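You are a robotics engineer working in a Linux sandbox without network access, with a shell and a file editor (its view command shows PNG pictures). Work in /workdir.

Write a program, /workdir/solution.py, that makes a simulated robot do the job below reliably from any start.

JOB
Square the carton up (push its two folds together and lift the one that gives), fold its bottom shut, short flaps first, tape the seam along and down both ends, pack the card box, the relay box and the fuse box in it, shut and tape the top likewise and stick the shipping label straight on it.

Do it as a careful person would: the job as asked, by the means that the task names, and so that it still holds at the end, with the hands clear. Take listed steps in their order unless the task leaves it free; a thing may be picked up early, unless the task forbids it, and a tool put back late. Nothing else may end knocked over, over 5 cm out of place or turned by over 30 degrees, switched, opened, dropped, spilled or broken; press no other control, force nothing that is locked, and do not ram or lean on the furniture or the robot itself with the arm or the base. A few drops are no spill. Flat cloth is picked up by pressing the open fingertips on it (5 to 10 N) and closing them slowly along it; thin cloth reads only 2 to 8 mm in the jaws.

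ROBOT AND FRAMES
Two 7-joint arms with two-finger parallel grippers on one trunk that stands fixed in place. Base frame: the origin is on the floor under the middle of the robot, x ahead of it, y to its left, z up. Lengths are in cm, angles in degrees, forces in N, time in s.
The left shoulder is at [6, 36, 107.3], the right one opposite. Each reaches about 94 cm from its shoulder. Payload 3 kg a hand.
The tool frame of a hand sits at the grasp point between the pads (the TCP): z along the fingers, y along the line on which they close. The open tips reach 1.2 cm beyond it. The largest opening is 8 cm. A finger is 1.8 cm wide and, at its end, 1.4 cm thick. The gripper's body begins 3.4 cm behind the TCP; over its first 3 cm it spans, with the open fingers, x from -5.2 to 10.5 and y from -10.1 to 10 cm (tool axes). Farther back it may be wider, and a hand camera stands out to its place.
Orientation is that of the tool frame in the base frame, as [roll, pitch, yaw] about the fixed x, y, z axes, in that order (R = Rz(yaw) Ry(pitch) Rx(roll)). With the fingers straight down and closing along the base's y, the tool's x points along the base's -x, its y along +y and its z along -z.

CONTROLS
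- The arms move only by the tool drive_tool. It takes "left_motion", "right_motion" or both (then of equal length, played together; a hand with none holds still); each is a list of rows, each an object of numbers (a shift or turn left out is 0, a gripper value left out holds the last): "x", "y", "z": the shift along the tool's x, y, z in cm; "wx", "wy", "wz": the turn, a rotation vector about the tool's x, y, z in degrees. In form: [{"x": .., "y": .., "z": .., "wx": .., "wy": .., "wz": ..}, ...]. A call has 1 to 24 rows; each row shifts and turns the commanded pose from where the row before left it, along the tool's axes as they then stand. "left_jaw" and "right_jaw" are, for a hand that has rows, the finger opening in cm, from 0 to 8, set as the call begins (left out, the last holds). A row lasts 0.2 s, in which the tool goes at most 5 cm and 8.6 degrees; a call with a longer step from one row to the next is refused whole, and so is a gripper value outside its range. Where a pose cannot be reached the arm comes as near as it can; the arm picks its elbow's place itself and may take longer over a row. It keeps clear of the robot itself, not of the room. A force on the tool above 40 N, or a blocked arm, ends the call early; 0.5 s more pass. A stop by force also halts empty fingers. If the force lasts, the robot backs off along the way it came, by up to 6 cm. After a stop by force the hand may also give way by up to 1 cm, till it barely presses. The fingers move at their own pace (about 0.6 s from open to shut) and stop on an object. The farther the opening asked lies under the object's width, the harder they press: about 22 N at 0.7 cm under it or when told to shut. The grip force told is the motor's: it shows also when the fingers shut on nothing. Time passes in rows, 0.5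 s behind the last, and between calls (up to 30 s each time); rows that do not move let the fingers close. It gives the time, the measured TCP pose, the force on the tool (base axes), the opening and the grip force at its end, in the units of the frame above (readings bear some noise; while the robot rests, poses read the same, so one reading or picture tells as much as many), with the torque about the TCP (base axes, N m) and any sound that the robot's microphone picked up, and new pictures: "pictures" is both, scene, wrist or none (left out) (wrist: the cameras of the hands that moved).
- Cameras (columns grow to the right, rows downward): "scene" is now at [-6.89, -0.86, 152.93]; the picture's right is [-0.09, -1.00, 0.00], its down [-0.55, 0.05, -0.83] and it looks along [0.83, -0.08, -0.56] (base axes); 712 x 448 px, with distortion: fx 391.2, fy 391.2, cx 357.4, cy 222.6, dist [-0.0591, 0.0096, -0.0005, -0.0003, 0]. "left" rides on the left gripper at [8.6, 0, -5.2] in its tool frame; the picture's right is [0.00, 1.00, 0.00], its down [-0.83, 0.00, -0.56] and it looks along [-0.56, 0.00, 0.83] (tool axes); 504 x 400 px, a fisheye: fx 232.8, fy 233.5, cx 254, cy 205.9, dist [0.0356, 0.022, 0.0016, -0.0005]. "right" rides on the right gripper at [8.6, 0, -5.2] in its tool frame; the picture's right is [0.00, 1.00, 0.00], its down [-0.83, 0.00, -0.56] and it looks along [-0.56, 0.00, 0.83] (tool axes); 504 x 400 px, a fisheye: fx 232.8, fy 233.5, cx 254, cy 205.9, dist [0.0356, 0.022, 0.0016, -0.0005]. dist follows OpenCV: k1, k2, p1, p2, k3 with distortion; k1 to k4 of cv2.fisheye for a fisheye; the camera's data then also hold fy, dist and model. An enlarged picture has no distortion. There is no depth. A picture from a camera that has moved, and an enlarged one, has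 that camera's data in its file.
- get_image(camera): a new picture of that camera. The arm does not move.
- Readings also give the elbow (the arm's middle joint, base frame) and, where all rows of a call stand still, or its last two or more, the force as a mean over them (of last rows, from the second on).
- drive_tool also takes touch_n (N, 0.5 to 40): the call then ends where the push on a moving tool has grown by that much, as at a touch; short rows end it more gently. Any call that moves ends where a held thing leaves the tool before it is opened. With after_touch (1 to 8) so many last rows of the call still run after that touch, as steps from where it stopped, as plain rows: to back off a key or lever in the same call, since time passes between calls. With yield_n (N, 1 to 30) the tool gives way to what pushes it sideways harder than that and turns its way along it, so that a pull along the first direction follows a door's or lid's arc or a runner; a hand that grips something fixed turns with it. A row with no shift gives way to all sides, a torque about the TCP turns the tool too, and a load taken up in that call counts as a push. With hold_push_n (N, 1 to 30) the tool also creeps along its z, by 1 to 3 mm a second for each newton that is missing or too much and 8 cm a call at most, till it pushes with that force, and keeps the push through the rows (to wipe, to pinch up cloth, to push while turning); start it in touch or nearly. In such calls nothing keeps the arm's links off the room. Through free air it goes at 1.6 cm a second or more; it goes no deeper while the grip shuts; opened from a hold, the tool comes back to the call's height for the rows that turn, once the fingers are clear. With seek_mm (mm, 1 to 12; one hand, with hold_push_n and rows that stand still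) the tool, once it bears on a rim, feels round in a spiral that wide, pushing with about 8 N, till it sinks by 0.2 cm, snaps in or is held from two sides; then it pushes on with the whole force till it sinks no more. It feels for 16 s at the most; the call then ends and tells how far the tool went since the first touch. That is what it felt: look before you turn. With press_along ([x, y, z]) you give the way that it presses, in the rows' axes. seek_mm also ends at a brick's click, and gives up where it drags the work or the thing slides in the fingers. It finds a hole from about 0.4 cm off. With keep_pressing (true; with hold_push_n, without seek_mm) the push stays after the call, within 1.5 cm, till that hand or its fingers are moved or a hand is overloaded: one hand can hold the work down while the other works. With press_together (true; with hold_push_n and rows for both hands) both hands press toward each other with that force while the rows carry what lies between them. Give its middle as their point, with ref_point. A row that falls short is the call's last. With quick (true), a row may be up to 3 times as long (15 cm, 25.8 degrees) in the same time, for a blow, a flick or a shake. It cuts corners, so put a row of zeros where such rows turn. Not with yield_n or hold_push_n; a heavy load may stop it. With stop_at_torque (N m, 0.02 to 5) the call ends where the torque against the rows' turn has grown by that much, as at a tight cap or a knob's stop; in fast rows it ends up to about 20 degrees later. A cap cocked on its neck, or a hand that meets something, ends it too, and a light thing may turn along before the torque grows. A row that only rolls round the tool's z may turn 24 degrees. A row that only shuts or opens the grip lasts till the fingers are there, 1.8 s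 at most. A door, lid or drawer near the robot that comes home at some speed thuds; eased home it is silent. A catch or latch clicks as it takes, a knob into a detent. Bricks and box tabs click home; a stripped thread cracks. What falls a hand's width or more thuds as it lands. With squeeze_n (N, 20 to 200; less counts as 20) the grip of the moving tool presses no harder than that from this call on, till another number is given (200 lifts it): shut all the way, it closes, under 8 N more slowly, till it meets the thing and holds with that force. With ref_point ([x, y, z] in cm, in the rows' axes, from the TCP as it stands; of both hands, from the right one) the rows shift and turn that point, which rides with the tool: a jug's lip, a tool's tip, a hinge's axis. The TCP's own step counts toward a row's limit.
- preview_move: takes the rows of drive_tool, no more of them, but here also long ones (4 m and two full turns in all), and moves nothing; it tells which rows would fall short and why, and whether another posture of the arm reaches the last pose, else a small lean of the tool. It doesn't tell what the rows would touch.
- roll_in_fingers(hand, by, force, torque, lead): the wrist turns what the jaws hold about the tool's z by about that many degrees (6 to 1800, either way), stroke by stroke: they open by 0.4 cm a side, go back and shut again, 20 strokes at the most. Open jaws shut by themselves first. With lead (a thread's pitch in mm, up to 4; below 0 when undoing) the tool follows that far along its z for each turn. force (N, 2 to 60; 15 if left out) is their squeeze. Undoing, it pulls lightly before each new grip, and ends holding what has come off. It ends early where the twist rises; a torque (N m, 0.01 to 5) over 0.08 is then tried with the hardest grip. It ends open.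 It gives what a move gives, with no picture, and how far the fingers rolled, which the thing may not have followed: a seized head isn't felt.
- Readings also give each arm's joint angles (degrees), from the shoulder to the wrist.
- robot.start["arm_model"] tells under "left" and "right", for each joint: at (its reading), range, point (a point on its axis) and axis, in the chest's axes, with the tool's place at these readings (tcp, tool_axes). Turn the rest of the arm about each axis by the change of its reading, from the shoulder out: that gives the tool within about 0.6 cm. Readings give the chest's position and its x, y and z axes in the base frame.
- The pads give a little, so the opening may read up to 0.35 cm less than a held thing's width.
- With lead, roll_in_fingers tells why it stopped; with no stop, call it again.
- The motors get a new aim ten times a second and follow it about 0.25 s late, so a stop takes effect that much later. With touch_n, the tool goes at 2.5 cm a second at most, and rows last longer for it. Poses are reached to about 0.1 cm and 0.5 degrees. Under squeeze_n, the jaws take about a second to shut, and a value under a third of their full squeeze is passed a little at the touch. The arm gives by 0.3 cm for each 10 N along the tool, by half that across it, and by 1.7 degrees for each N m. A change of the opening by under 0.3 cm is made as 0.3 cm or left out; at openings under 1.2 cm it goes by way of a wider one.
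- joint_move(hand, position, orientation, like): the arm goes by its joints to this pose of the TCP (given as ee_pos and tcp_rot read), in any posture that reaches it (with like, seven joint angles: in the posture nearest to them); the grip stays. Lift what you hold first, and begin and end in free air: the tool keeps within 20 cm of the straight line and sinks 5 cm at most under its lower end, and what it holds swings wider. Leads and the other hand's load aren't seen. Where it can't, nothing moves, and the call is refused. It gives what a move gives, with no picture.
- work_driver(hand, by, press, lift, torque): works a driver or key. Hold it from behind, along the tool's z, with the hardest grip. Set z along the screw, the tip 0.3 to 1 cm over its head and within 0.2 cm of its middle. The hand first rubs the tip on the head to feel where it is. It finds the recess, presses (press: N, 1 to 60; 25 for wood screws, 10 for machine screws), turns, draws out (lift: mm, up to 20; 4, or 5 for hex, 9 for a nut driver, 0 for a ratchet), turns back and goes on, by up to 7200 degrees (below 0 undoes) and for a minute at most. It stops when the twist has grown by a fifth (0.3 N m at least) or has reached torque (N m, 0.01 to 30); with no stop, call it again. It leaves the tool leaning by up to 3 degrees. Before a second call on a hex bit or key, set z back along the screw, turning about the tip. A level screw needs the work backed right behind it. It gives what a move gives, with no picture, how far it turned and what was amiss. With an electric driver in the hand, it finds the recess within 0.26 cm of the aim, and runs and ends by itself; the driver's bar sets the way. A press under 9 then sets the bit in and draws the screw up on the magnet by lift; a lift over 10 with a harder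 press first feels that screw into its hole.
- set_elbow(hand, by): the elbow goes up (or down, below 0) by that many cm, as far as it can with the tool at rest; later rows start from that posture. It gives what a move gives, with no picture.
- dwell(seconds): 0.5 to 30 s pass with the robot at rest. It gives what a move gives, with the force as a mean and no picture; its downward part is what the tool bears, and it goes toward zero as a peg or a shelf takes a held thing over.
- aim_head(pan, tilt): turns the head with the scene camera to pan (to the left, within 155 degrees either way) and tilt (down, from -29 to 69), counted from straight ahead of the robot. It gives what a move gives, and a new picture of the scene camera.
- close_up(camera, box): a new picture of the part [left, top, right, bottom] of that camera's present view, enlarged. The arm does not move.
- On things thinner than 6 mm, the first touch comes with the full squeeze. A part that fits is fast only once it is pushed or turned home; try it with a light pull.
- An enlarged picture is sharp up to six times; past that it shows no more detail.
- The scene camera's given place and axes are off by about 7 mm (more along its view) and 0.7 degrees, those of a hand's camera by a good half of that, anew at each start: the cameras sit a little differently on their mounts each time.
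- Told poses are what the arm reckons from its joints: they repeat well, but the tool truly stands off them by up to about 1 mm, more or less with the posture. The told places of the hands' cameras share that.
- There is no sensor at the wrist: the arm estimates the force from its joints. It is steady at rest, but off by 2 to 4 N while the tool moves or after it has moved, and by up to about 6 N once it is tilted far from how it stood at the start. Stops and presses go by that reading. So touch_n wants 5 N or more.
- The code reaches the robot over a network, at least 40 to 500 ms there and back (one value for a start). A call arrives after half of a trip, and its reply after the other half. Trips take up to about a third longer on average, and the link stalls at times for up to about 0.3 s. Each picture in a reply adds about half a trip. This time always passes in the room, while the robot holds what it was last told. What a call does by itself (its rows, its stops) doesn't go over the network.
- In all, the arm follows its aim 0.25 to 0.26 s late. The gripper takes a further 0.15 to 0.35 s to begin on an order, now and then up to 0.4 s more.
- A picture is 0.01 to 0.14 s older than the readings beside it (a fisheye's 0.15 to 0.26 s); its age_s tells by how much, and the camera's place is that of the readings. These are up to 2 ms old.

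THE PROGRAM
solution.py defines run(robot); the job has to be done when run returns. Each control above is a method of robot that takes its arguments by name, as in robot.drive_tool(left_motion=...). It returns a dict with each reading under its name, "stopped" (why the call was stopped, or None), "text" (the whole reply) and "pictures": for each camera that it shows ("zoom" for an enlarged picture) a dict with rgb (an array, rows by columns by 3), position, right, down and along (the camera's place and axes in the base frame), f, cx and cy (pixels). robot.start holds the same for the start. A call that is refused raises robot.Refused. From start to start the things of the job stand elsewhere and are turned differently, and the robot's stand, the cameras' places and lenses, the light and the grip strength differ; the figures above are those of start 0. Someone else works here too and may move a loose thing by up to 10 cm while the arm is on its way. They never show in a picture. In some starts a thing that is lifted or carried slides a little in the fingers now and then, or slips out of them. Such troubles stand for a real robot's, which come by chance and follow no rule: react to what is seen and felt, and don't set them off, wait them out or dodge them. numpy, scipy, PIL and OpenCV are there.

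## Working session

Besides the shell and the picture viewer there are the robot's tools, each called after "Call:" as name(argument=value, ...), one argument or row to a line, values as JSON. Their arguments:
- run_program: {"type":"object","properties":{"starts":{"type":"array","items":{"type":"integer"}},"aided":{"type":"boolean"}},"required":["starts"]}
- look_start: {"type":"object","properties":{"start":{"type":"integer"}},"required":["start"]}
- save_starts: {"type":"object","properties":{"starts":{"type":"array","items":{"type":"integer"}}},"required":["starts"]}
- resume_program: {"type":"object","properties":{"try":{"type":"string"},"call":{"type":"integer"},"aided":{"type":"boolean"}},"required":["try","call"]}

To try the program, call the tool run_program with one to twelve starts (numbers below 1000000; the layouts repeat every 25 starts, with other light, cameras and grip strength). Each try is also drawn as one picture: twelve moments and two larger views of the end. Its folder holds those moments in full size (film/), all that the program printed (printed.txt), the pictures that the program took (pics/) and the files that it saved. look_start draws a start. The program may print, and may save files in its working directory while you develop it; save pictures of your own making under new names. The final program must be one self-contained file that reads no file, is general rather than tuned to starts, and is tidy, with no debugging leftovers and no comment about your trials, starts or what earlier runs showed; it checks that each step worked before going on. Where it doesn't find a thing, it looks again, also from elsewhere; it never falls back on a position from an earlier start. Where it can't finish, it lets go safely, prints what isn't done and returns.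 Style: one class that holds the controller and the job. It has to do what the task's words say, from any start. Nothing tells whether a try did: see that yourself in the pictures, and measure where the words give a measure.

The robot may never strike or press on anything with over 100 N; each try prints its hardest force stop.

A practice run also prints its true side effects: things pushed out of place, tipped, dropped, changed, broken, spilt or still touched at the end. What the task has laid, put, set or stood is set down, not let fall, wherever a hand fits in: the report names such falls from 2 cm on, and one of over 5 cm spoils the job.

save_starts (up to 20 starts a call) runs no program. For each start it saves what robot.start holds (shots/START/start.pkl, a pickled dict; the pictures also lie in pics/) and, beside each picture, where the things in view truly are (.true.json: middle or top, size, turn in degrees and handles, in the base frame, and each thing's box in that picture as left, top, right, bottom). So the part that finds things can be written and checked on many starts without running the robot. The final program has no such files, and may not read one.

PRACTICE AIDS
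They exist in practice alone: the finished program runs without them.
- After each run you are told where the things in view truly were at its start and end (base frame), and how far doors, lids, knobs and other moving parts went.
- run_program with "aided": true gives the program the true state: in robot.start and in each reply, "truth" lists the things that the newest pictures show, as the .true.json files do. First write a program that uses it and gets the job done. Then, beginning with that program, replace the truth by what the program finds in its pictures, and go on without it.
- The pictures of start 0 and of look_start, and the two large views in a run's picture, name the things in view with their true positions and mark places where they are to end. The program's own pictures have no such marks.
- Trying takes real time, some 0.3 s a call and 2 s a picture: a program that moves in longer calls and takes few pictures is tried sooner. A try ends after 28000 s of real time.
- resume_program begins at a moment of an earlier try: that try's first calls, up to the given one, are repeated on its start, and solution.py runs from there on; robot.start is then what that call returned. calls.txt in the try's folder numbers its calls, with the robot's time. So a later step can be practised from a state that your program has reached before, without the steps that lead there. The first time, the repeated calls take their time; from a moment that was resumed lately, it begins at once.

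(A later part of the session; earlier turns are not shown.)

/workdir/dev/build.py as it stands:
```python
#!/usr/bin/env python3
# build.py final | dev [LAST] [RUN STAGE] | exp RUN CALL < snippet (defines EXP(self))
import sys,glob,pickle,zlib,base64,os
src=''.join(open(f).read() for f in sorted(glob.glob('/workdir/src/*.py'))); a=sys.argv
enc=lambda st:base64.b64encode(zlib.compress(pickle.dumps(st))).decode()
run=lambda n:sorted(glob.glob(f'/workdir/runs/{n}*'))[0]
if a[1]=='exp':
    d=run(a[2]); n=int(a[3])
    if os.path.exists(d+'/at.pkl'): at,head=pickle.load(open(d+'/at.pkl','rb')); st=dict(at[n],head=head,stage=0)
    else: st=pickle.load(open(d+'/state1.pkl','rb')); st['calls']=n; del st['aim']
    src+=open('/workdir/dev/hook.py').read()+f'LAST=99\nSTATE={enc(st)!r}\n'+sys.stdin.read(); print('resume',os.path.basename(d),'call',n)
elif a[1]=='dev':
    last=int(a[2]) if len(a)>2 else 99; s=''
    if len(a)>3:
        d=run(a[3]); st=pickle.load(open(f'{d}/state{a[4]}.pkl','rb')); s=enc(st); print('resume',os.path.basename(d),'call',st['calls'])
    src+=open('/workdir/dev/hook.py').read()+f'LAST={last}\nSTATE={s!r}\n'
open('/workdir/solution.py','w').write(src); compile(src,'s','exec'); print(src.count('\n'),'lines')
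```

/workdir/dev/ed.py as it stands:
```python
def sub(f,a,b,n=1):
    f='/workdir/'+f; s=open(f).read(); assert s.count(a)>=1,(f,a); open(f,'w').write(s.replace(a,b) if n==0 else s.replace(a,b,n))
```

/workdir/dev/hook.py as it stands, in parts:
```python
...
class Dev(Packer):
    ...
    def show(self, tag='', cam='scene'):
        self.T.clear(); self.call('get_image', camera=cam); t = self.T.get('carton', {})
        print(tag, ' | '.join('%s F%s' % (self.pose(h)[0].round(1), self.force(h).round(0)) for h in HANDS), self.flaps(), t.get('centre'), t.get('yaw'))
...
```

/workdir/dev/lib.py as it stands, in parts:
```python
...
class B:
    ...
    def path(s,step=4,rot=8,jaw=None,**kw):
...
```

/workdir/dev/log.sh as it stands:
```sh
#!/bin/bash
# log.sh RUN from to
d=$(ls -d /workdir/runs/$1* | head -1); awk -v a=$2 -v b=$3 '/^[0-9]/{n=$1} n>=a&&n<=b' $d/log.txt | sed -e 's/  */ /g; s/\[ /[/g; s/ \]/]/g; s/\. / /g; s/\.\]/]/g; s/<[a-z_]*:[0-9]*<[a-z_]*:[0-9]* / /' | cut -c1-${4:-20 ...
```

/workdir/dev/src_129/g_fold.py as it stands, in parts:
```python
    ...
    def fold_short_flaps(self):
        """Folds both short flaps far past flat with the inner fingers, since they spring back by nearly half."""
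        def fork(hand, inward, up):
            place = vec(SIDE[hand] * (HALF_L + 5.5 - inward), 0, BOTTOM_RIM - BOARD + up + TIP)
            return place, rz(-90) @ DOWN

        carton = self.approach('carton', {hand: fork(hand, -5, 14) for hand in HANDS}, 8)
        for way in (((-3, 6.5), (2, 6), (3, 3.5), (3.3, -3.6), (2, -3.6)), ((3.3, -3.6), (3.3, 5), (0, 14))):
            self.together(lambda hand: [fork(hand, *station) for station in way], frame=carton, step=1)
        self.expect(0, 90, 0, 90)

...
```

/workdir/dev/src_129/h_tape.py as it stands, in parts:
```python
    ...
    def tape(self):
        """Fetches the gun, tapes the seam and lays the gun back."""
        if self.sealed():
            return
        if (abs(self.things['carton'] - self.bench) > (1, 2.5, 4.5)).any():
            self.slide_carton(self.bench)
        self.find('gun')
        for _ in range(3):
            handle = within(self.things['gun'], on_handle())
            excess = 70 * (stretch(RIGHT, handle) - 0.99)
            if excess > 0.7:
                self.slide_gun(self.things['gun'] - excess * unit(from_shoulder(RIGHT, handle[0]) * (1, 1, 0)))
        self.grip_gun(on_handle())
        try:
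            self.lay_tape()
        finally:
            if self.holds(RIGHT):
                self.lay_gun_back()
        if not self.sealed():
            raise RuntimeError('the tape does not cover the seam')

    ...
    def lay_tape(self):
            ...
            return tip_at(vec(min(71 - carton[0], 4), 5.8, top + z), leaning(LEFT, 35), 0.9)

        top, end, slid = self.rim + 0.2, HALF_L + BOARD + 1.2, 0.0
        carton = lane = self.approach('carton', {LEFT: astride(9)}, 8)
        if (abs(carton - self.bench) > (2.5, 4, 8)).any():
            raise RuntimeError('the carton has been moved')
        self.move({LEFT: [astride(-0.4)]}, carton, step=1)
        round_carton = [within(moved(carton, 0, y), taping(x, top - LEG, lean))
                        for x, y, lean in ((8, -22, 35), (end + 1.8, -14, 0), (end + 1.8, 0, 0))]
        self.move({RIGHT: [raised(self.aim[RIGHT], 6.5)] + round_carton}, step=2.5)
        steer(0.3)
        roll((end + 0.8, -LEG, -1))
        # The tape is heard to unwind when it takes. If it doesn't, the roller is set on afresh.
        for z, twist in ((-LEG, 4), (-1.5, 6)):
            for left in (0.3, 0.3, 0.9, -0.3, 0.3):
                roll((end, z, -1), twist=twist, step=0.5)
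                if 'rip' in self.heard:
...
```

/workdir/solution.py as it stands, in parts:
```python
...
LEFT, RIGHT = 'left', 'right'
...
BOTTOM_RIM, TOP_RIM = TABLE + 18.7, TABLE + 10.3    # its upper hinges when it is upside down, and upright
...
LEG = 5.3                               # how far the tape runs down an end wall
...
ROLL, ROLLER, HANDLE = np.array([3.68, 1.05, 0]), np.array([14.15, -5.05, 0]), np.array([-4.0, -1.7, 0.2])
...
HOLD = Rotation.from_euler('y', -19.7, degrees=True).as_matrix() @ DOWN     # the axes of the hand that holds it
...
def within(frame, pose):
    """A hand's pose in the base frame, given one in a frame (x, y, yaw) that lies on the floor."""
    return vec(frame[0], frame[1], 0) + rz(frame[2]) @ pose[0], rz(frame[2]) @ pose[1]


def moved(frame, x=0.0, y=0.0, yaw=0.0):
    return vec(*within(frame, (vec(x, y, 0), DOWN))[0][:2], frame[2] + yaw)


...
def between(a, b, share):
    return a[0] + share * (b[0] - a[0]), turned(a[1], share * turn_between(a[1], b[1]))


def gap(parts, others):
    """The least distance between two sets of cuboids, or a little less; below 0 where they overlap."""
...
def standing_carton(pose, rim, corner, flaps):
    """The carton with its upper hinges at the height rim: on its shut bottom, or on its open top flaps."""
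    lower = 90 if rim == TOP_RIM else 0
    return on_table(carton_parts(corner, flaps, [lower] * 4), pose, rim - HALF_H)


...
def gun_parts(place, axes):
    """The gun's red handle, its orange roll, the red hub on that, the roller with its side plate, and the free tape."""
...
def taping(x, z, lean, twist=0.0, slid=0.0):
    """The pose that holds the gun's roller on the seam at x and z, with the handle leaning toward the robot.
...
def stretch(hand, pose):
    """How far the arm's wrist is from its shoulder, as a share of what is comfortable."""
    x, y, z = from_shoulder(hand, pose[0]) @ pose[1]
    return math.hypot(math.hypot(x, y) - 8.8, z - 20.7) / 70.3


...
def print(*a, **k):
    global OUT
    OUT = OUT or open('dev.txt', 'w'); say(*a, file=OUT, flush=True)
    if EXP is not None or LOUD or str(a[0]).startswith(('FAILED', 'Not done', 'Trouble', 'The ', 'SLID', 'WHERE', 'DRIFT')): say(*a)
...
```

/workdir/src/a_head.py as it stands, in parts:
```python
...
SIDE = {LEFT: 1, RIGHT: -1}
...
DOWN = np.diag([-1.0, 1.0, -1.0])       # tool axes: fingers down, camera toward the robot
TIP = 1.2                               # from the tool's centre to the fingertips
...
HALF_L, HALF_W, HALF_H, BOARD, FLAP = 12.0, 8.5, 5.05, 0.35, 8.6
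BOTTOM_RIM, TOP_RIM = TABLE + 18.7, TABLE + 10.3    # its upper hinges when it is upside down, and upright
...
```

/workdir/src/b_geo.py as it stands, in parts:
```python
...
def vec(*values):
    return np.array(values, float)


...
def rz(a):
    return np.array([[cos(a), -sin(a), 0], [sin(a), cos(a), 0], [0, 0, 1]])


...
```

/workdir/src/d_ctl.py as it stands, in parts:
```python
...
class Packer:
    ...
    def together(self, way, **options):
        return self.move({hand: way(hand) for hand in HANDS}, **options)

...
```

Call:
resume_program(
  try="138_start16",
  call=135,
  aided=true,
)

```text
start 16: the program ran to its end; ended at 235 s after 5 calls; force stops 0; side effects: none; picture: runs/140_start16/film.png
truly, at the start (base frame, cm): carton middle [69.7, -27.0, 74.2], turned -82.0 degrees; card box middle [69.3, 1.6, 75.8], turned -50.0 degrees; carton inside top [65.3, -27.6, 82.8], turned -82.0 degrees; relay box middle [84.8, 20.2, 75.4], turned 153.0 degrees; fuse box middle [67.5, 18.3, 75.6], turned 85.0 degrees; shipping label middle [88.6, -2.7, 81.5], turned -89.0 degrees; carton left bottom flap middle [60.3, -24.8, 74.9], turned to 0.0 degrees (shut 90.0, open 0.0); carton front bottom flap middle [60.4, -28.3, 74.2], turned to 0.0 degrees (shut 90.0, open 0.0); carton back bottom flap middle [62.8, -45.2, 75.2], turned to 0.0 degrees (shut 90.0, open 0.0); carton left wall middle [69.2, -23.5, 74.9], turned to 2.0 degrees (shut 90.0, open 0.0); carton back wall middle [72.1, -43.8, 75.2], turned to 178.0 degrees (shut 90.0, open 0.0)
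truly, at the end (base frame, cm): carton middle [61.8, -19.9, 87.6], turned -90.0 degrees; card box middle [68.9, 28.5, 75.8], turned 0.0 degrees; carton inside top [70.5, -20.0, 92.1], turned -90.0 degrees; relay box middle [84.8, 20.2, 75.4], turned 153.0 degrees; fuse box middle [76.4, 13.5, 75.6], turned 90.0 degrees; shipping label middle [88.6, -2.7, 81.5], turned -89.0 degrees; carton right bottom flap middle [70.5, -28.0, 92.7], turned to 84.3 degrees (shut 90.0, open 0.0); carton left bottom flap middle [70.5, -12.3, 92.3], turned to 90.7 degrees (shut 90.0, open 0.0); carton left wall middle [70.6, -7.9, 87.6], turned to 89.0 degrees (shut 90.0, open 0.0); carton right wall middle [70.4, -32.3, 87.6], turned to 89.0 degrees (shut 90.0, open 0.0); carton back bottom flap middle [79.2, -20.3, 97.0], turned to 0.0 degrees (shut 90.0, open 0.0); carton front bottom flap middle [61.8, -19.9, 97.0], turned to 0.2 degrees (shut 90.0, open 0.0); carton back wall middle [79.2, -20.3, 87.6], turned to 91.0 degrees (shut 90.0, open 0.0); carton left top flap middle [70.6, -7.9, 78.7], turned to 0.0 degrees (shut 90.0, open 0.0); carton right top flap middle [70.4, -32.3, 78.7], turned to -0.0 degrees (shut 90.0, open 0.0); carton back top flap middle [79.2, -20.3, 78.3], turned to 0.3 degrees (shut 90.0, open 0.0)
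truly, parts that move: carton left bottom flap turns from 90 (shut) to 0 (open) degrees: 0 at the start, 0 to 172 on the way, 90.7 at the end; carton front bottom flap turns from 90 (shut) to 0 (open) degrees: 0 at the start, 0 to 0.2 on the way, 0.2 at the end; carton back bottom flap turns from 90 (shut) to 0 (open) degrees: 0 at the start, 0 to 0 on the way, 0 at the end; carton left wall turns from 90 (shut) to 0 (open) degrees: 2 at the start, 2 to 91.2 on the way, 89 at the end; carton back wall turns from 90 (shut) to 0 (open) degrees: 178 at the start, 88.8 to 178 on the way, 91 at the end; carton right bottom flap turns from 90 (shut) to 0 (open) degrees: -0 at the start, -0 to 158.9 on the way, 84.3 at the end; carton right wall turns from 90 (shut) to 0 (open) degrees: 91.2 at the start, 89 to 91.2 on the way, 89 at the end; carton left top flap turns from 90 (shut) to 0 (open) degrees: 0 at the start, 0 to 0 on the way, 0 at the end
2 [70.8 -4.9 89.9] F[ 2. -6. -1.] | [ 70.2 -35.1  90. ] F[ 2.  5. -0.] bw=91 lb=172 rb=159 bb=0 fb=0 lw=89 rw=89 lt=0 rt=-0 bt=-0 [61.8, -20.2, 87.7] -91.0
end [ 70.9  -2.5 107.6] F[ 1. -0. -0.] | [ 70.2 -37.5 107.6] F[ 2.  0. -2.] bw=91 rb=84 lb=91 bb=0 fb=0 lw=89 rw=89 lt=0 rt=-0 bt=0 [61.8, -19.9, 87.6] -90.0
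== 0 exp: call 140 t 235 real 13 bw=91 rb=84 lb=91 bb=0 fb=0 lw=89 rw=89 lt=0 rt=-0 bt=0
end at stage 1
```

```bash
cd /workdir && cat > dev/x_short.py <<'E'
def EXP(self):
    def fork(hand, inward, up):
        place = vec(SIDE[hand] * (HALF_L + 5.5 - inward), 0, BOTTOM_RIM - BOARD + up + TIP)
        return place, rz(-90) @ DOWN
    carton = self.things['carton']
    for way in (((-3, 6.5), (2, 6), (3, 3.5), (3.3, -3.6)), (*[(1.5, -3.6)] * 5, (3.3, -3.6), (3.3, 5)), ((0, 14),)):
        self.together(lambda hand: [fork(hand, *s) for s in way], frame=carton, step=1)
    self.show('end')
E
python3 dev/build.py exp 138_start16 135 < dev/x_short.py
```

```text
resume 138_start16 call 135
1932 lines
```

Call:
resume_program(
  try="138_start16",
  call=135,
  aided=true,
)

```text
start 16: the program ran to its end; ended at 236 s after 5 calls; force stops 0; side effects: none; picture: runs/141_start16/film.png
truly, at the start (base frame, cm): carton middle [69.7, -27.0, 74.2], turned -82.0 degrees; card box middle [69.3, 1.6, 75.8], turned -50.0 degrees; carton inside top [65.3, -27.6, 82.8], turned -82.0 degrees; relay box middle [84.8, 20.2, 75.4], turned 153.0 degrees; fuse box middle [67.5, 18.3, 75.6], turned 85.0 degrees; shipping label middle [88.6, -2.7, 81.5], turned -89.0 degrees; carton left bottom flap middle [60.3, -24.8, 74.9], turned to 0.0 degrees (shut 90.0, open 0.0); carton front bottom flap middle [60.4, -28.3, 74.2], turned to 0.0 degrees (shut 90.0, open 0.0); carton back bottom flap middle [62.8, -45.2, 75.2], turned to 0.0 degrees (shut 90.0, open 0.0); carton left wall middle [69.2, -23.5, 74.9], turned to 2.0 degrees (shut 90.0, open 0.0); carton back wall middle [72.1, -43.8, 75.2], turned to 178.0 degrees (shut 90.0, open 0.0)
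truly, at the end (base frame, cm): carton middle [61.9, -19.8, 87.6], turned -91.0 degrees; card box middle [68.9, 28.5, 75.8], turned 0.0 degrees; carton inside top [70.5, -19.9, 92.1], turned -91.0 degrees; relay box middle [84.8, 20.2, 75.4], turned 153.0 degrees; fuse box middle [76.4, 13.5, 75.6], turned 90.0 degrees; shipping label middle [88.6, -2.7, 81.5], turned -89.0 degrees; carton left bottom flap middle [70.6, -12.1, 92.2], turned to 92.1 degrees (shut 90.0, open 0.0); carton right bottom flap middle [70.5, -27.9, 92.2], turned to 91.3 degrees (shut 90.0, open 0.0); carton left wall middle [70.7, -7.8, 87.6], turned to 89.2 degrees (shut 90.0, open 0.0); carton right wall middle [70.4, -32.2, 87.6], turned to 89.2 degrees (shut 90.0, open 0.0); carton back bottom flap middle [79.2, -20.2, 97.0], turned to 0.0 degrees (shut 90.0, open 0.0); carton front bottom flap middle [61.9, -19.8, 97.0], turned to 0.2 degrees (shut 90.0, open 0.0); carton back wall middle [79.2, -20.2, 87.6], turned to 90.8 degrees (shut 90.0, open 0.0); carton left top flap middle [70.7, -7.8, 78.7], turned to 0.0 degrees (shut 90.0, open 0.0); carton right top flap middle [70.4, -32.2, 78.7], turned to -0.0 degrees (shut 90.0, open 0.0); carton back top flap middle [79.2, -20.2, 78.3], turned to -0.0 degrees (shut 90.0, open 0.0)
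truly, parts that move: carton left bottom flap turns from 90 (shut) to 0 (open) degrees: 0 at the start, 0 to 148.1 on the way, 92.1 at the end; carton front bottom flap turns from 90 (shut) to 0 (open) degrees: 0 at the start, 0 to 0.2 on the way, 0.2 at the end; carton back bottom flap turns from 90 (shut) to 0 (open) degrees: 0 at the start, 0 to 0 on the way, 0 at the end; carton left wall turns from 90 (shut) to 0 (open) degrees: 2 at the start, 2 to 91.2 on the way, 89.2 at the end; carton back wall turns from 90 (shut) to 0 (open) degrees: 178 at the start, 88.8 to 178 on the way, 90.8 at the end; carton right bottom flap turns from 90 (shut) to 0 (open) degrees: -0 at the start, -0 to 146.2 on the way, 91.3 at the end; carton right wall turns from 90 (shut) to 0 (open) degrees: 91.2 at the start, 89.2 to 91.2 on the way, 89.2 at the end; carton left top flap turns from 90 (shut) to 0 (open) degrees: 0 at the start, 0 to 0 on the way, 0 at the end
end [ 71.   -2.5 107.5] F[ 2. -0. -2.] | [ 70.2 -37.5 107.6] F[ 1.  1. -0.] bw=91 lb=92 rb=91 bb=0 fb=0 lw=89 rw=89 lt=0 rt=-0 bt=-0 [61.9, -19.8, 87.6] -91.0
== 0 exp: call 140 t 236 real 15 bw=91 lb=92 rb=91 bb=0 fb=0 lw=89 rw=89 lt=0 rt=-0 bt=-0
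end at stage 1
```

```bash
cd /workdir && cat dev/ed.py; python3 - <<'E'
import sys; sys.path.insert(0,'dev')
from ed import sub
sub('g_fold.py','''        """Folds both short flaps far past flat with the inner fingers, since they spring back by nearly half."""''','''        """Folds both short flaps against the walls for a moment, since they spring back by nearly half."""''')
sub('g_fold.py','''        for way in (((-3, 6.5), (2, 6), (3, 3.5), (3.3, -3.6), (2, -3.6)), ((3.3, -3.6), (3.3, 5), (0, 14))):
''','''        for way in (((-3, 6.5), (2, 6), (3, 3.5), (3.3, -3.6)), (*[(1.5, -3.6)] * 4, (3.3, -3.6), (3.3, 5), (0, 14))):
''')
E
grep -n "==\|DROP\|RETR\|slide\|out of reach" runs/138_start14/dev.txt | cut -c1-220 | head -50; grep "fit carton" runs/138_start14/dev.txt | tail -12 | cut -c1-120
```

```text
def sub(f,a,b,n=1):
    f='/workdir/'+f; s=open(f).read(); assert s.count(a)>=1,(f,a); open(f,'w').write(s.replace(a,b) if n==0 else s.replace(a,b,n))
15:== 0 find the things: call 29 t 39 real 46 bw=178 bb=0 fb=0 lb=0 rb=-0 lw=2 bt=0 ft=0 lt=0
33:RETRIEVED fuse box 0 s
74:== 1 square the carton up: call 203 t 355 real 337 bw=105 bb=0 fb=0 lb=0 rb=-0 lw=75 rw=75 bt=0 ft=0 lt=0 rt=0
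77:== 2 stand it upside down: call 229 t 402 real 60 bw=90 bb=0 fb=0 lb=0 rb=-0 lw=90 rw=90 bt=-0 ft=0 lt=0 rt=0
81:== 3 fold the short bottom flaps: call 246 t 432 real 28 bw=91 bb=0 fb=0 lb=90 rb=87 lw=89 rw=89 bt=1 ft=1 lt=0 rt=0
84:== 4 turn the carton lengthwise: call 258 t 454 real 26 bw=90 bb=0 fb=0 lb=89 rb=87 lw=90 rw=90 bt=-0 ft=1 lt=0 rt=0
91:== 5 fold the long bottom flaps: call 275 t 482 real 26 bw=92 bb=46 fb=46 lb=89 rb=89 lw=88 rw=88 bt=0 ft=1 lt=0 rt=0
97:DROP far row 1 of 2 call 296
109:  slide [62. -2. 14.] False
149:RETRIEVED gun 214 s
151:  slide [ 68. -20.  -7.] False
160:== 6 tape the bottom: call 484 t 886 real 480 bw=92 bb=90 fb=90 lb=90 rb=90 lw=88 rw=88 bt=0 ft=1 lt=1 rt=0
163:== 7 turn the carton upright: call 511 t 937 real 66 bw=92 bb=90 fb=90 lb=90 rb=90 lw=88 rw=88 bt=1 ft=0 lt=1 rt=0
170:== 8 open its top: call 527 t 962 real 21 bw=92 bb=90 fb=90 lb=90 rb=90 lw=88 rw=88 bt=-46 ft=-46 lt=1 rt=0
191:RETRIEVED relay box 0 s
205:RETRIEVED relay box 0 s
219:RETRIEVED relay box 0 s
227:== 9 pack the boxes: call 655 t 1256 real 302 bw=92 bb=90 fb=90 lb=90 rb=90 lw=88 rw=88 bt=-46 ft=-45 lt=0 rt=0
231:== 10 fold the short top flaps: call 677 t 1291 real 38 bw=92 bb=90 fb=90 lb=90 rb=90 lw=88 rw=88 bt=-45 ft=-45 lt=65 rt=65
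238:== 11 fold the long top flaps: call 699 t 1337 real 58 bw=92 bb=90 fb=90 lb=90 rb=90 lw=88 rw=88 bt=44 ft=51 lt=89 rt=89
243:  #716 _drop_call:1946<lay_tape:1509 ['right hand out of reach, approached as far as the arm can: row 1 (row 1: the arm is stretched; short by 1.1 cm and 2.0 degrees)']
251:  #743 _drop_call:1946<lay_tape:1509 ['right hand out of reach, approached as far as the arm can: row 1 (row 1: the arm is stretched; short by 1.0 cm and 2.0 degrees)']
259:  #770 _drop_call:1946<lay_tape:1509 ['right hand out of reach, approached as far as the arm can: row 1 (row 1: the arm is stretched; short by 1.0 cm and 2.0 degrees)']
267:  #797 _drop_call:1946<lay_tape:1509 ['right hand out of reach, approached as far as the arm can: row 1 (row 1: the arm is stretched; short by 1.0 cm and 2.0 degrees)']
275:  #824 _drop_call:1946<lay_tape:1509 ['right hand out of reach, approached as far as the arm can: row 1 (row 1: the arm is stretched; short by 0.9 cm and 1.0 degrees)']
283:  #851 _drop_call:1946<lay_tape:1509 ['right hand out of reach, approached as far as the arm can: row 1 (row 1: the arm is stretched; short by 0.9 cm and 1.0 degrees)']
291:  #878 _drop_call:1946<lay_tape:1509 ['right hand out of reach, approached as far as the arm can: row 1 (row 1: the arm is stretched; short by 0.9 cm and 1.0 degrees)']
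299:  #905 _drop_call:1946<lay_tape:1509 ['right hand out of reach, approached as far as the arm can: row 1 (row 1: the arm is stretched; short by 0.9 cm and 1.0 degrees)']
307:  #932 _drop_call:1946<lay_tape:1509 ['right hand out of reach, approached as far as the arm can: row 1 (row 1: the arm is stretched; short by 0.8 cm and 1.0 degrees)']
318:  #959 _drop_call:1946<lay_tape:1509 ['right hand out of reach, approached as far as the arm can: row 1 (row 1: the arm is stretched; short by 0.9 cm and 1.0 degrees)']
327:  #986 _drop_call:1946<lay_tape:1509 ['right hand out of reach, approached as far as the arm can: row 1 (row 1: the arm is stretched; short by 0.8 cm and 1.0 degrees)']
335:  #1013 _drop_call:1946<lay_tape:1509 ['right hand out of reach, approached as far as the arm can: row 1 (row 1: the arm is stretched; short by 0.9 cm and 1.0 degrees)']
343:  #1040 _drop_call:1946<lay_tape:1509 ['right hand out of reach, approached as far as the arm can: row 1 (row 1: the arm is stretched; short by 0.8 cm and 1.0 degrees)']
351:  #1067 _drop_call:1946<lay_tape:1509 ['right hand out of reach, approached as far as the arm can: row 1 (row 1: the arm is stretched; short by 0.7 cm and 1.0 degrees)']
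   fit carton s [ 68.5 -19.3  -3.2  92.3  51.2  90.4  51.1  90. ] 0.96 err [ 0.2 -0.1 -0.2]
   fit carton l [ 68.5 -19.3  -3.2  93.   52.5  90.2  42.7  90. ] 0.84 err [ 0.3 -0.1 -0.2]
   fit carton s [ 68.5 -19.3  -3.2  92.3  51.2  90.4  51.1  90. ] 0.96 err [ 0.2 -0.1 -0.2]
   fit carton l [ 68.6 -19.3  -3.3  93.   52.6  90.2  42.1  90. ] 0.84 err [ 0.3 -0.1 -0.3]
   fit carton s [ 68.5 -19.3  -3.3  92.3  51.2  90.4  51.1  90. ] 0.96 err [ 0.2 -0.1 -0.3]
   fit carton l [ 68.6 -19.2  -3.3  93.   52.5  90.2  42.1  90. ] 0.84 err [ 0.3 -0.1 -0.3]
   fit carton s [ 68.5 -19.2  -3.3  92.3  51.2  90.4  51.1  90. ] 0.96 err [ 0.2 -0.1 -0.3]
   fit carton l [ 68.5 -19.3  -3.3  93.   52.5  90.2  42.5  90. ] 0.83 err [ 0.3 -0.1 -0.3]
   fit carton s [ 68.5 -19.2  -3.3  92.3  51.2  90.4  51.1  90. ] 0.96 err [ 0.2 -0.1 -0.3]
   fit carton l [ 68.6 -19.3  -3.3  93.   52.5  90.2  42.4  90. ] 0.83 err [ 0.3 -0.1 -0.3]
   fit carton s [ 68.5 -19.2  -3.3  92.3  51.2  90.4  51.2  90. ] 0.96 err [ 0.2 -0.1 -0.3]
   fit carton l [ 68.5 -19.3  -3.3  93.   52.5  90.2  42.8  90. ] 0.84 err [ 0.3 -0.1 -0.3]Traceback (most recent call last):
  File "<stdin>", line 3, in <module>
  File "/workdir/dev/ed.py", line 2, in sub
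    f='/workdir/'+f; s=open(f).read(); assert s.count(a)>=1,(f,a); open(f,'w').write(s.replace(a,b) if n==0 else s.replace(a,b,n))
                       ~~~~^^^
FileNotFoundError: [Errno 2] No such file or directory: '/workdir/g_fold.py'
```

```bash
cd /workdir && python3 - <<'E'
import sys; sys.path.insert(0,'dev')
from ed import sub
sub('src/g_fold.py','''        """Folds both short flaps far past flat with the inner fingers, since they spring back by nearly half."""''','''        """Folds both short flaps in against the walls for a moment, since they spring back by nearly half."""''')
sub('src/g_fold.py','''        for way in (((-3, 6.5), (2, 6), (3, 3.5), (3.3, -3.6), (2, -3.6)), ((3.3, -3.6), (3.3, 5), (0, 14))):
''','''        for way in (((-3, 6.5), (2, 6), (3, 3.5), (3.3, -3.6)), (*[(1.5, -3.6)] * 4, (3.3, -3.6), (3.3, 5), (0, 14))):
''')
E
dev/log.sh 138_start14 708 720 260; echo; dev/log.sh 138_start14 286 296 200; grep -h "slide \|bench" runs/138_start14/dev.txt; grep -l "out of reach" runs/1[23][0-9]_*/dev.txt | while read f; do echo $f $(grep "out of reach" $f | sed -e 's/.*#[0-9]* //; s/\[.*short by/ /; s/_drop_call:[0-9]*<//; s/ cm and.*//' | head -6 | tr '\n' ';'); done | cut -c1-220
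```

```text
708 d _drop_call:1946 r [64.8 -60.5 77.1] F[1 -3 3] M[0.15, 0.3, 0.17] w5.00 q[-12 41 -7 115 41 7 -40]
709 d _drop_call:1946 r [64.8 -60.5 77.1] F[2 -3 3] M[-0.12, 0.55, 0.16] w2.20 q[-11 41 -7 115 41 7 -40]
710 j _drop_call:1946 l [61 -18.9 100] F[0 -1 1] M[-0.06, 0.04, 0.11] w6.01 q[26 34 22 94 -34 25 30]
711 d _drop_call:1946 l [60.9 -19 95] F[-0 -1 0] M[-0.08, -0.11, 0.28] w7.99 q[29 38 18 94 -37 20 33]
714 d _drop_call:1946 l [61 -19.1 86.1] F[-3 -2 10] M[0.12, -0.16, 0.2] w7.96 q[34 47 11 91 -42 12 39]
715 d _drop_call:1946 r [84.5 -35.2 97.2] F[-1 -3 -4] M[0.18, -0.19, 0.0] w2.20 q[-14 66 0 45 68 92 64]
716 d _drop_call:1946 r [85.5 -34.8 97.3] F[1 -4 -2] M[0.03, -0.15, 0.26] w2.20 q[-14 74 0 30 68 94 71]
 > right hand out of reach, approached as far as the arm can: row 1 (row 1: the arm is stretched; short by 1.1 cm and 2.0 degrees)
717 d _drop_call:1946 r [64.8 -60.5 80.2] F[3 -2 -2] M[0.02, 0.84, 0.13] w2.20 q[-8 37 -11 117 39 10 -38]
718 d _drop_call:1946 r [64.7 -60.5 77.1] F[1 -5 -3] M[0.3, 0.64, 0.12] w2.20 q[-12 40 -7 115 41 7 -40]
719 d _drop_call:1946 r [64.7 -60.5 77.2] F[-0 -2 1] M[0.04, 0.19, 0.16] w5.18 q[-12 40 -7 115 40 7 -40]
720 d _drop_call:1946 r [61.2 -59.5 87.5] F[2 -2 2] M[0.0, 0.5, -0.03] w5.18 q[-1 23 -19 128 34 14 -34]

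286 j _drop_call:1946 l [59.9 -19.2 108] F[-1 -1 -1] M[0.07, 0.02, 0.17] w6.01 q[24 28 26 92 -25 32 20]
287 d _drop_call:1946 l [60 -19.2 103.5] F[0 0 -2] M[-0.19, 0.08, 0.16] w7.99 q[25 31 24 94 -28 27 21]
290 d _drop_call:1946 l [59.6 -19.1 94.6] F[-0 -0 12] M[-0.01, -0.05, 0.27] w7.96 q[29 37 18 97 -33 17 27]
291 d _drop_call:1946 r [77.5 -38.3 105.3] F[1 -3 -3] M[0.06, -0.06, 0.26] w2.20 q[-37 40 28 83 55 76 53]
292 d _drop_call:1946 r [85.6 -22.5 105.8] F[2 -2 -2] M[0.14, -0.01, 0.37] w2.20 q[-18 55 28 59 51 71 76]
294 d _drop_call:1941 r [85.3 -22.2 105.9] F[1 -4 -6] M[0.55, -0.07, 0.15] w2.20 q[-18 54 28 60 52 71 77]
295 d _drop_call:1942 r [85.3 -22.2 105.9] F[2 -2 1] M[0.04, -0.01, 0.37] w3.38 q[-18 54 28 60 52 71 77]
 > heard: thud
296 d _drop_call:1943 r [85.2 -22.2 105.9] F[2 -2 1] M[0.05, -0.01, 0.37] w7.99 q[-18 54 28 60 52 71 77]
  slide [62. -2. 14.] False
  slide [ 68. -20.  -7.] False
runs/125_start16/dev.txt drag_gun:1361 1.5;drag_gun:1361 1.3;drag_gun:1361 0.8;drag_gun:1361 1.5;drag_gun:1361 0.7;drag_gun:1361 0.8;
runs/125_start19/dev.txt reach:723 2.2;reach:723 2.3;
runs/127_start6/dev.txt drag_gun:1365 0.3;drag_gun:1366 0.4;
runs/136_start128/dev.txt drag_gun:1388<retrieve_gun:1423 0.6;drag_gun:1393<retrieve_gun:1423 0.6;drag_gun:1388<retrieve_gun:1423 0.7;drag_gun:1393<retrieve_gun:1423 0.7;drag_gun:1388<retrieve_gun:1423 0.8;drag_gun:1393<
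runs/138_start12/dev.txt hands_beside:1164 0.5;let_go:767 0.6;hands_beside:1164 0.4;let_go:767 0.9;hands_beside:1164 0.3;let_go:767 0.7;
runs/138_start14/dev.txt lay_tape:1509 1.1;lay_tape:1509 1.0;lay_tape:1509 1.0;lay_tape:1509 1.0;lay_tape:1509 0.9;lay_tape:1509 0.9;
runs/138_start18/dev.txt hands_beside:1164 0.5;let_go:767 0.6;hands_beside:1164 0.5;let_go:767 0.5;hands_beside:1164 0.5;let_go:767 0.4;
runs/138_start20/dev.txt drag_gun:1388 1.4;lift:681 0.6;
runs/138_start8/dev.txt drag_gun:1388 1.2;lift:681 0.6;reach:721 1.9;
```

```bash
cd /workdir && python3 dev/build.py final && python3 - <<'E'
import sys; sys.path.insert(0,'.')
from solution import *
end=HALF_L+BOARD+1.2
for carton in ((67.5,-20,-6),(68.5,-19.3,-3.3),(69,-20,-10),(70,-20,-5.5),(70,-22.5,-10)):
  for via in (0,8,12):
    out=[]
    for rim in (BOTTOM_RIM,TOP_RIM):
        top=rim+.2
        P=[within(moved(vec(*carton),0,y),taping(x,top-LEG,lean)) for x,y,lean in ((8,-22,35),(end+1.8,-14,via),(end+1.8,-7,via/2),(end+1.8,0,0),(end+.8,0,-1))]
        out.append(' '.join('%.3f'%stretch(RIGHT,p) for p in P))
    print(carton,via,' | '.join(out))
# clearance of gun and hand along the path
for via in (0,8,12):
  for rim in (BOTTOM_RIM,TOP_RIM):
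    top=rim+.2; c=vec(67.5,-20,-6); C=standing_carton(c,rim,90,(46,90,46,90))
    P=[within(moved(c,0,y),taping(x,top-LEG,lean)) for x,y,lean in ((8,-22,35),(end+1.8,-14,via),(end+1.8,0,0))]
    g=[]
    for a,b in zip(P,P[1:]):
        for s in np.linspace(0,1,8):
            p,R=between(a,b,s); G=R@HOLD.T; g.append(gap(np.vstack(gun_parts(p-G@HANDLE,G)[:4]),C))
    print(via,rim,np.round(g,1))
E
```

```text
1792 lines
(67.5, -20, -6) 0 0.718 1.003 0.992 0.990 0.982 | 0.720 1.001 0.990 0.989 0.981
(67.5, -20, -6) 8 0.718 0.953 0.967 0.990 0.982 | 0.720 0.950 0.965 0.989 0.981
(67.5, -20, -6) 12 0.718 0.928 0.954 0.990 0.982 | 0.720 0.925 0.952 0.989 0.981
(68.5, -19.3, -3.3) 0 0.754 1.035 1.022 1.017 1.009 | 0.756 1.033 1.019 1.016 1.008
(68.5, -19.3, -3.3) 8 0.754 0.985 0.997 1.017 1.009 | 0.756 0.983 0.994 1.016 1.008
(68.5, -19.3, -3.3) 12 0.754 0.960 0.984 1.017 1.009 | 0.756 0.958 0.982 1.016 1.008
(69, -20, -10) 0 0.695 0.992 0.987 0.991 0.983 | 0.698 0.989 0.985 0.990 0.982
(69, -20, -10) 8 0.695 0.942 0.962 0.991 0.983 | 0.698 0.939 0.960 0.990 0.982
(69, -20, -10) 12 0.695 0.916 0.949 0.991 0.983 | 0.698 0.914 0.947 0.990 0.982
(70, -20, -5.5) 0 0.755 1.041 1.030 1.028 1.020 | 0.757 1.039 1.028 1.027 1.019
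(70, -20, -5.5) 8 0.755 0.991 1.005 1.028 1.020 | 0.757 0.989 1.003 1.027 1.019
(70, -20, -5.5) 12 0.755 0.966 0.993 1.028 1.020 | 0.757 0.964 0.990 1.027 1.019
(70, -22.5, -10) 0 0.724 1.016 1.007 1.009 1.001 | 0.726 1.013 1.005 1.007 0.999
(70, -22.5, -10) 8 0.724 0.965 0.982 1.009 1.001 | 0.726 0.963 0.980 1.007 0.999
(70, -22.5, -10) 12 0.724 0.940 0.970 1.009 1.001 | 0.726 0.938 0.968 1.007 0.999
0 92.7 [10.2  9.1  8.   6.8  5.7  4.5  3.4  2.2  2.2  1.6  1.6  1.6  1.6  1.6
  1.6  1.6]
0 84.3 [10.2  9.1  8.   6.8  5.7  4.5  3.4  2.2  2.2  1.6  1.6  1.6  1.6  1.6
  1.6  1.6]
8 92.7 [10.2  9.1  8.   6.8  5.7  4.5  3.4  2.2  2.2  1.6  1.6  1.6  1.6  1.6
  1.6  1.6]
8 84.3 [10.2  9.1  8.   6.8  5.7  4.5  3.4  2.2  2.2  1.6  1.6  1.6  1.6  1.6
  1.6  1.6]
12 92.7 [10.2  9.1  8.   6.8  5.7  4.5  3.4  2.2  2.2  1.6  1.6  1.6  1.6  1.6
  1.6  1.6]
12 84.3 [10.2  9.1  8.   6.8  5.7  4.5  3.4  2.2  2.2  1.6  1.6  1.6  1.6  1.6
  1.6  1.6]
```

```bash
cd /workdir && python3 - <<'E'
import sys; sys.path.insert(0,'dev')
from ed import sub
sub('src/h_tape.py','(end + 1.8, -14, 0), (end + 1.8, 0, 0))]','(end + 1.8, -14, 12), (end + 1.8, 0, 2))]')
sub('src/h_tape.py','> (1, 2.5, 4.5)).any():','> (0.9, 2.5, 4)).any():')
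E
for s in 0 2 10 12 18; do echo "=== $s"; grep "DROP\|spot\|option\|slide\|Trouble\|RETR\|== [56] \|== 1[12] " runs/138_start$s/dev.txt | cut -c1-135 | awk '!seen[$0]++' | head -22; done
```

```text
=== 0
== 5 fold the long bottom flaps: call 206 t 362 real 30 bw=92 bb=46 fb=46 rb=89 lb=89 lw=88 rw=88 bt=0 ft=1 lt=0 rt=0
DROP far row 1 of 8 call 229
Trouble: test drop
  spot #245 [ 97.5 -37.6  76.6] [180.  -4. 124.] true [97.7, -37.5, 76.7] carton [ 66. -21. -14.]
  option roller (14.15, 20, 0, 180, -22, 1, 0)
  slide [62. -2. 14.] False
  spot #276 [ 97.5 -37.6  76.6] [179.  -4. 124.] true [97.7, -37.5, 76.7] carton [62. -2. 14.]
  option roller (14.15, -10, 0, 180, 0, 0.3, 0)
Trouble: stopped in row 14 (right hand): the held thing left the tool; the commanded pose is now the measured one
  spot #298 [ 89.7 -40.4  76.6] [179.  -4. 159.] true [89.9, -40.3, 76.7] carton [62. -2. 14.]
  option roller (14.15, 0, 0, 180, 0, 0.3, -32)
Trouble: stopped in row 11 (right hand): the held thing left the tool; the commanded pose is now the measured one
  spot #320 [ 83.9 -43.7  76.5] [-179.   -5.  178.] true [83.9, -43.9, 76.8] carton [62. -2. 14.]
  spot #342 [ 78.  -48.2  76.6] [-179.   -4. -168.] true [78.1, -48.1, 76.7] carton [62. -2. 14.]
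  option handle (-8.0, -10, 0, 180, 0, np.float64(0.2), 0)
  spot #365 [ 68.8 -59.5  76.6] [175.  -1. -17.] true [69.0, -59.5, 76.7] carton [62. -2. 14.]
  option handle (-8.0, 0, 0, 180, 0, np.float64(0.2), 0)
  spot #389 [ 69.3 -58.4  77. ] [ -0.  -0. -15.] true [69.5, -58.5, 76.9] carton [62. -2. 14.]
RETRIEVED gun 132 s
  slide [ 68. -20.  -7.] False
== 6 tape the bottom: call 465 t 898 real 622 bw=92 bb=90 fb=90 rb=90 lb=90 lw=88 rw=88 bt=0 ft=2 lt=0 rt=0
== 11 fold the long top flaps: call 650 t 1292 real 61 bw=92 bb=90 fb=90 rb=90 lb=90 lw=88 rw=88 bt=44 ft=51 lt=89 rt=89
=== 2
== 5 fold the long bottom flaps: call 185 t 311 real 28 bw=91 bb=47 rb=89 fb=45 lb=88 lw=89 rw=89 bt=0 ft=2 lt=0 rt=-0
DROP far row 1 of 2 call 207
Trouble: test drop
  spot #223 [ 97.3 -32.7  79. ] [-93. -21. 109.] true [97.5, -32.6, 78.9] carton [ 66. -20. -11.]
  option roller (14.15, 10, 0, 90, -35, 0, 0)
  slide [62. -2. 14.] False
  spot #254 [ 97.4 -32.7  79. ] [-93. -21. 109.] true [97.5, -32.6, 78.9] carton [62. -2. 14.]
  option roller (14.15, -30, 0, 90, -35, 0, 0)
Trouble: the gun is not in the hand
  spot #275 [100.5 -30.4  79.9] [-45.  -1. 109.] true [100.5, -30.4, 79.7] carton [62. -2. 14.]
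Trouble: the gun cannot be laid out again
  spot #290 [100.4 -30.4  79.9] [-45.  -1. 109.] true [100.5, -30.4, 79.7] carton [62. -2. 14.]
  spot #305 [100.4 -30.4  79.9] [-44.  -1. 109.] true [100.5, -30.4, 79.7] carton [62. -2. 14.]
  spot #320 [100.4 -30.4  79.9] [-44.  -1. 109.] true [100.5, -30.4, 79.7] carton [62. -2. 14.]
  spot #335 [100.4 -30.5  79.9] [-44.  -1. 109.] true [100.5, -30.4, 79.7] carton [62. -2. 14.]
=== 10
== 5 fold the long bottom flaps: call 174 t 317 real 33 bw=90 bb=46 rb=87 fb=46 lb=90 lw=90 rw=90 bt=0 ft=1 lt=0 rt=-0
DROP far row 1 of 2 call 195
Trouble: test drop
  spot #211 [ 98.  -25.7  81.8] [-93.  26. 131.] true [98.3, -25.6, 81.7] carton [ 66. -20. -10.]
  slide [62. -2. 14.] False
  spot #243 [ 98.  -25.7  81.8] [-92.  26. 130.] true [98.3, -25.6, 81.7] carton [62. -2. 14.]
  option roller (14.15, 30, 180, 90, -22, 0, 0)
Trouble: stopped in row 4 (right hand): the held thing left the tool; the commanded pose is now the measured one
  spot #265 [ 97.6 -32.7  79. ] [-92. -21. 112.] true [97.9, -32.4, 78.9] carton [62. -2. 14.]
  option roller (14.15, -30, 0, 90, -35, 0, 0)
Trouble: stopped in row 3 (right hand): the held thing left the tool; the commanded pose is now the measured one
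  spot #285 [101.7 -29.3  76.9] [  1.   0. 101.] true [101.8, -29.1, 76.9] carton [62. -2. 14.]
Trouble: the gun cannot be laid out again
  spot #300 [101.6 -29.2  77. ] [  1.   0. 101.] true [101.8, -29.1, 76.9] carton [62. -2. 14.]
  spot #315 [101.6 -29.3  77. ] [  1.   0. 101.] true [101.8, -29.1, 76.9] carton [62. -2. 14.]
  spot #330 [101.7 -29.3  77. ] [  1.   0. 101.] true [101.8, -29.1, 76.9] carton [62. -2. 14.]
=== 12
== 5 fold the long bottom flaps: call 176 t 297 real 31 bw=90 bb=46 fb=46 rb=89 lb=87 lw=90 rw=90 bt=0 ft=1 lt=0 rt=0
DROP far row 1 of 2 call 198
Trouble: test drop
  spot #214 [ 99.6 -21.4  81.9] [-92.  28. 180.] true [99.7, -21.1, 81.9] carton [ 66. -21.  -9.]
  slide [62. -2. 14.] False
  spot #246 [ 99.5 -21.2  81.9] [-89.  28. 179.] true [99.7, -21.1, 81.9] carton [62. -2. 14.]
  option roll (3.68, -10, 0, 90, 0, 3.8, 0)
  spot #268 [ 75.  -60.   79.1] [-90. -21. 179.] true [75.0, -60.0, 78.9] carton [62. -2. 14.]
  option handle (-8.0, -30, 0, 90, 0, np.float64(0.2), 0)
  spot #291 [ 67.4 -63.4  77. ] [ -2.  -1. -39.] true [67.4, -63.4, 76.9] carton [62. -2. 14.]
  option handle (-8.0, 0, 0, 0, 0, np.float64(0.2), 0)
  spot #312 [ 69. -60.  77.] [ -0.  -1. -15.] true [69.0, -60.0, 76.9] carton [62. -2. 14.]
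RETRIEVED gun 211 s
  slide [ 68. -20.  -7.] False
== 6 tape the bottom: call 387 t 691 real 491 bw=92 bb=90 fb=90 rb=90 lb=90 lw=88 rw=88 bt=1 ft=2 lt=1 rt=0
== 11 fold the long top flaps: call 563 t 1046 real 61 bw=92 bb=90 fb=90 rb=90 lb=90 lw=88 rw=88 bt=44 ft=51 lt=89 rt=89
DROP far row 1 of 2 call 584
  spot #601 [ 81.8 -37.1  79. ] [-91. -21.  85.] true [82.0, -37.1, 78.9] carton [ 68. -20.  -6.]
  option handle (-8.0, -20, 0, 90, 0, np.float64(0.2), 0)
  spot #625 [ 68.3 -61.6  77. ] [ -2.  -0. -48.] true [68.3, -61.6, 76.9] carton [ 66. -24. -29.]
  spot #646 [ 69. -60.  77.] [ -1.  -1. -15.] true [69.0, -60.0, 76.9] carton [ 66. -24. -29.]
RETRIEVED gun 102 s
=== 18
== 5 fold the long bottom flaps: call 173 t 309 real 30 bw=91 fb=46 lb=90 bb=46 rb=88 lw=89 rw=89 bt=0 ft=1 lt=0 rt=-0
DROP far row 1 of 1 call 209
Trouble: test drop
  spot #225 [ 99.5 -20.9  82. ] [-91.  29. 180.] true [99.4, -20.6, 82.0] carton [ 67. -20.  -9.]
  slide [62. -2. 14.] False
  spot #257 [ 99.4 -20.8  82. ] [-90.  30. 179.] true [99.4, -20.6, 82.0] carton [62. -2. 13.]
  option roll (3.68, -10, 0, 90, 0, 3.8, 0)
  spot #279 [ 71.4 -60.3  78.9] [-90. -21. 178.] true [71.3, -60.2, 78.9] carton [62. -2. 13.]
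  option handle (-8.0, -20, 0, 90, 0, np.float64(0.2), 0)
  spot #302 [ 68.2 -62.   76.9] [ -1.  -0. -50.] true [68.3, -61.9, 76.9] carton [62. -2. 13.]
  option handle (-8.0, 0, 0, 0, 0, np.float64(0.2), 0)
  spot #323 [ 68.8 -60.1  77. ] [ -0.  -1. -15.] true [68.9, -60.0, 76.9] carton [62. -2. 13.]
RETRIEVED gun 214 s
  slide [ 68. -20.  -7.] False
== 6 tape the bottom: call 405 t 741 real 545 bw=92 fb=90 lb=90 bb=90 rb=90 lw=88 rw=88 bt=1 ft=2 lt=1 rt=-0
== 11 fold the long top flaps: call 580 t 1097 real 59 bw=92 fb=90 lb=90 bb=90 rb=90 lw=88 rw=88 bt=45 ft=51 lt=89 rt=89
Trouble: stopped in row 5 (right hand): the held thing left the tool; the commanded pose is now the measured one
  spot #613 [ 68.8 -60.6  76.9] [  0.  -1. -15.] true [68.8, -60.5, 76.9] carton [ 68. -20.  -6.]
RETRIEVED gun 12 s
DROP far row 1 of 2 call 635
  spot #652 [ 81.6 -37.5  79. ] [-91. -21.  84.] true [81.8, -37.4, 78.9] carton [ 68. -20.  -6.]
  spot #676 [ 68.6 -61.7  77. ] [ -2.  -0. -46.] true [68.7, -61.6, 76.9] carton [ 67. -25. -30.]
```

```bash
cd /workdir && grep -A200 "== 11" runs/138_start0/dev.txt | grep "DROP\|spot\|option\|slide\|Trouble\|RETR" | cut -c1-135 | head -8; for s in 12 18; do grep -A400 "== 11" runs/138_start$s/dev.txt | grep "out of reach\|Trouble\|raised" | cut -c1-200 | head -6; done; dev/log.sh 138_start12 660 680 260
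```

```text
DROP far row 1 of 1 call 674
Trouble: test drop
  spot #690 [ 99.4 -31.   76.8] [ -1.   0. 104.] true [99.4, -30.9, 76.9] carton [ 68. -20.  -7.]
  slide [ 69. -11.  -7.] True
  spot #721 [ 99.3 -31.   76.9] [  0.   0. 104.] true [99.4, -30.9, 76.9] carton [ 69. -11.  -7.]
Trouble: the gun cannot be laid out again
  spot #736 [ 99.3 -31.   76.9] [ -0.   0. 104.] true [99.4, -30.9, 76.9] carton [ 69. -11.  -7.]
Trouble: the gun cannot be laid out again
   raised #584 [('tape', 1454), ('lay_tape', 1511), ('roll', 1489), ('move', 666), ('_drop_call', 1945)]
Trouble: test drop
  #658 _drop_call:1946<hands_beside:1164 ['left hand out of reach, approached as far as the arm can: row 6 (row 6: the arm is stretched; short by 0.5 cm and 6.0 degrees)']
   raised #658 [('slide', 1958), ('slide_carton', 1190), ('hands_beside', 1164), ('together', 678), ('move', 674)]
Trouble: a hand fell short
  #660 _drop_call:1946<let_go:767 ['left hand out of reach, approached as far as the arm can: row 1 (row 1: the arm is stretched; short by 0.6 cm and 0.0 degrees)']
   raised #596 [('traced', 1880), ('tape', 1454), ('lay_tape', 1509), ('move', 674)]
Trouble: stopped in row 5 (right hand): the held thing left the tool; the commanded pose is now the measured one
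   raised #635 [('tape', 1454), ('lay_tape', 1511), ('roll', 1489), ('move', 666), ('_drop_call', 1945)]
Trouble: test drop
  #709 _drop_call:1946<hands_beside:1164 ['left hand out of reach, approached as far as the arm can: row 7 (row 7: the arm is stretched; short by 0.5 cm and 6.0 degrees)']
   raised #709 [('slide', 1958), ('slide_carton', 1190), ('hands_beside', 1164), ('together', 678), ('move', 674)]
660 d _drop_call:1946 l [70.2 -6 99.4] F[2 1 -2] M[-0.05, 0.3, 0.13] w7.00 q[24 68 11 23 14 98 -45] | r [54.6 -37.8 99.7] F[2 0 -1] M[-0.02, 0.37, 0.2] w7.00 q[-6 3 -8 128 35 69 -89]
 > left hand out of reach, approached as far as the arm can: row 1 (row 1: the arm is stretched; short by 0.6 cm and 0.0 degrees)
661 d _drop_call:1946 l [66.8 -3.8 100] F[2 1 -4] M[-0.03, 0.33, 0.06] w7.00 q[21 44 10 64 18 82 -50]
662 j _drop_call:1946 l [42.1 52 110] F[2 2 -2] M[-0.22, 0.29, 0.19] w7.00 q[-25 -28 1 143 0 66 -24]
663 j _drop_call:1946 r [42 -60 110] F[2 1 -1] M[-0.05, 0.37, 0.04] w7.00 q[-34 -21 0 137 0 64 -33]
666 j _drop_call:1946 l [70.6 -4.7 100] F[4 2 -3] M[-0.24, 0.46, 0.2] w7.00 q[32 46 1 61 -1 73 -58]
667 d _drop_call:1946 l [70.6 -4.7 100] F[4 2 -2] M[-0.21, 0.47, 0.21] w7.00 q[32 45 1 61 -1 73 -58]
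668 j _drop_call:1946 r [53.5 -39.1 100.1] F[2 -0 -2] M[-0.04, 0.2, 0.01] w7.00 q[-7 -7 3 138 0 49 -94]
669 d _drop_call:1946 r [53.5 -39.1 100.1] F[2 -0 -2] M[-0.06, 0.21, 0.02] w7.00 q[-7 -7 3 138 0 49 -94]
674 d _drop_call:1946 l [70.1 -6.4 99.2] F[2 2 -1] M[0.12, 0.46, 0.01] w7.00 q[21 64 18 33 9 93 -45] | r [54.5 -37.4 99.1] F[3 1 -1] M[0.03, 0.31, 0.2] w7.00 q[-10 3 -3 128 36 68 -89]
 > left hand out of reach, approached as far as the arm can: row 6 (row 6: the arm is stretched; short by 0.4 cm and 6.0 degrees)
676 d _drop_call:1946 l [70.2 -6 100] F[1 2 -1] M[-0.31, 0.39, 0.16] w7.00 q[21 66 20 28 6 96 -44] | r [54.6 -38.3 100.4] F[3 1 -1] M[-0.05, 0.6, 0.21] w7.00 q[-10 2 -3 127 34 70 -88]
 > left hand out of reach, approached as far as the arm can: row 2 (row 2: the arm is stretched; short by 0.9 cm and 0.0 degrees)
677 j _drop_call:1946 l [42 52.1 110] F[2 1 -3] M[-0.08, 0.21, 0.35] w7.00 q[-24 -28 0 143 0 66 -24]
678 j _drop_call:1946 r [42 -60 110] F[2 0 -1] M[0.02, 0.48, 0.15] w7.00 q[-34 -21 0 137 0 64 -34]
```

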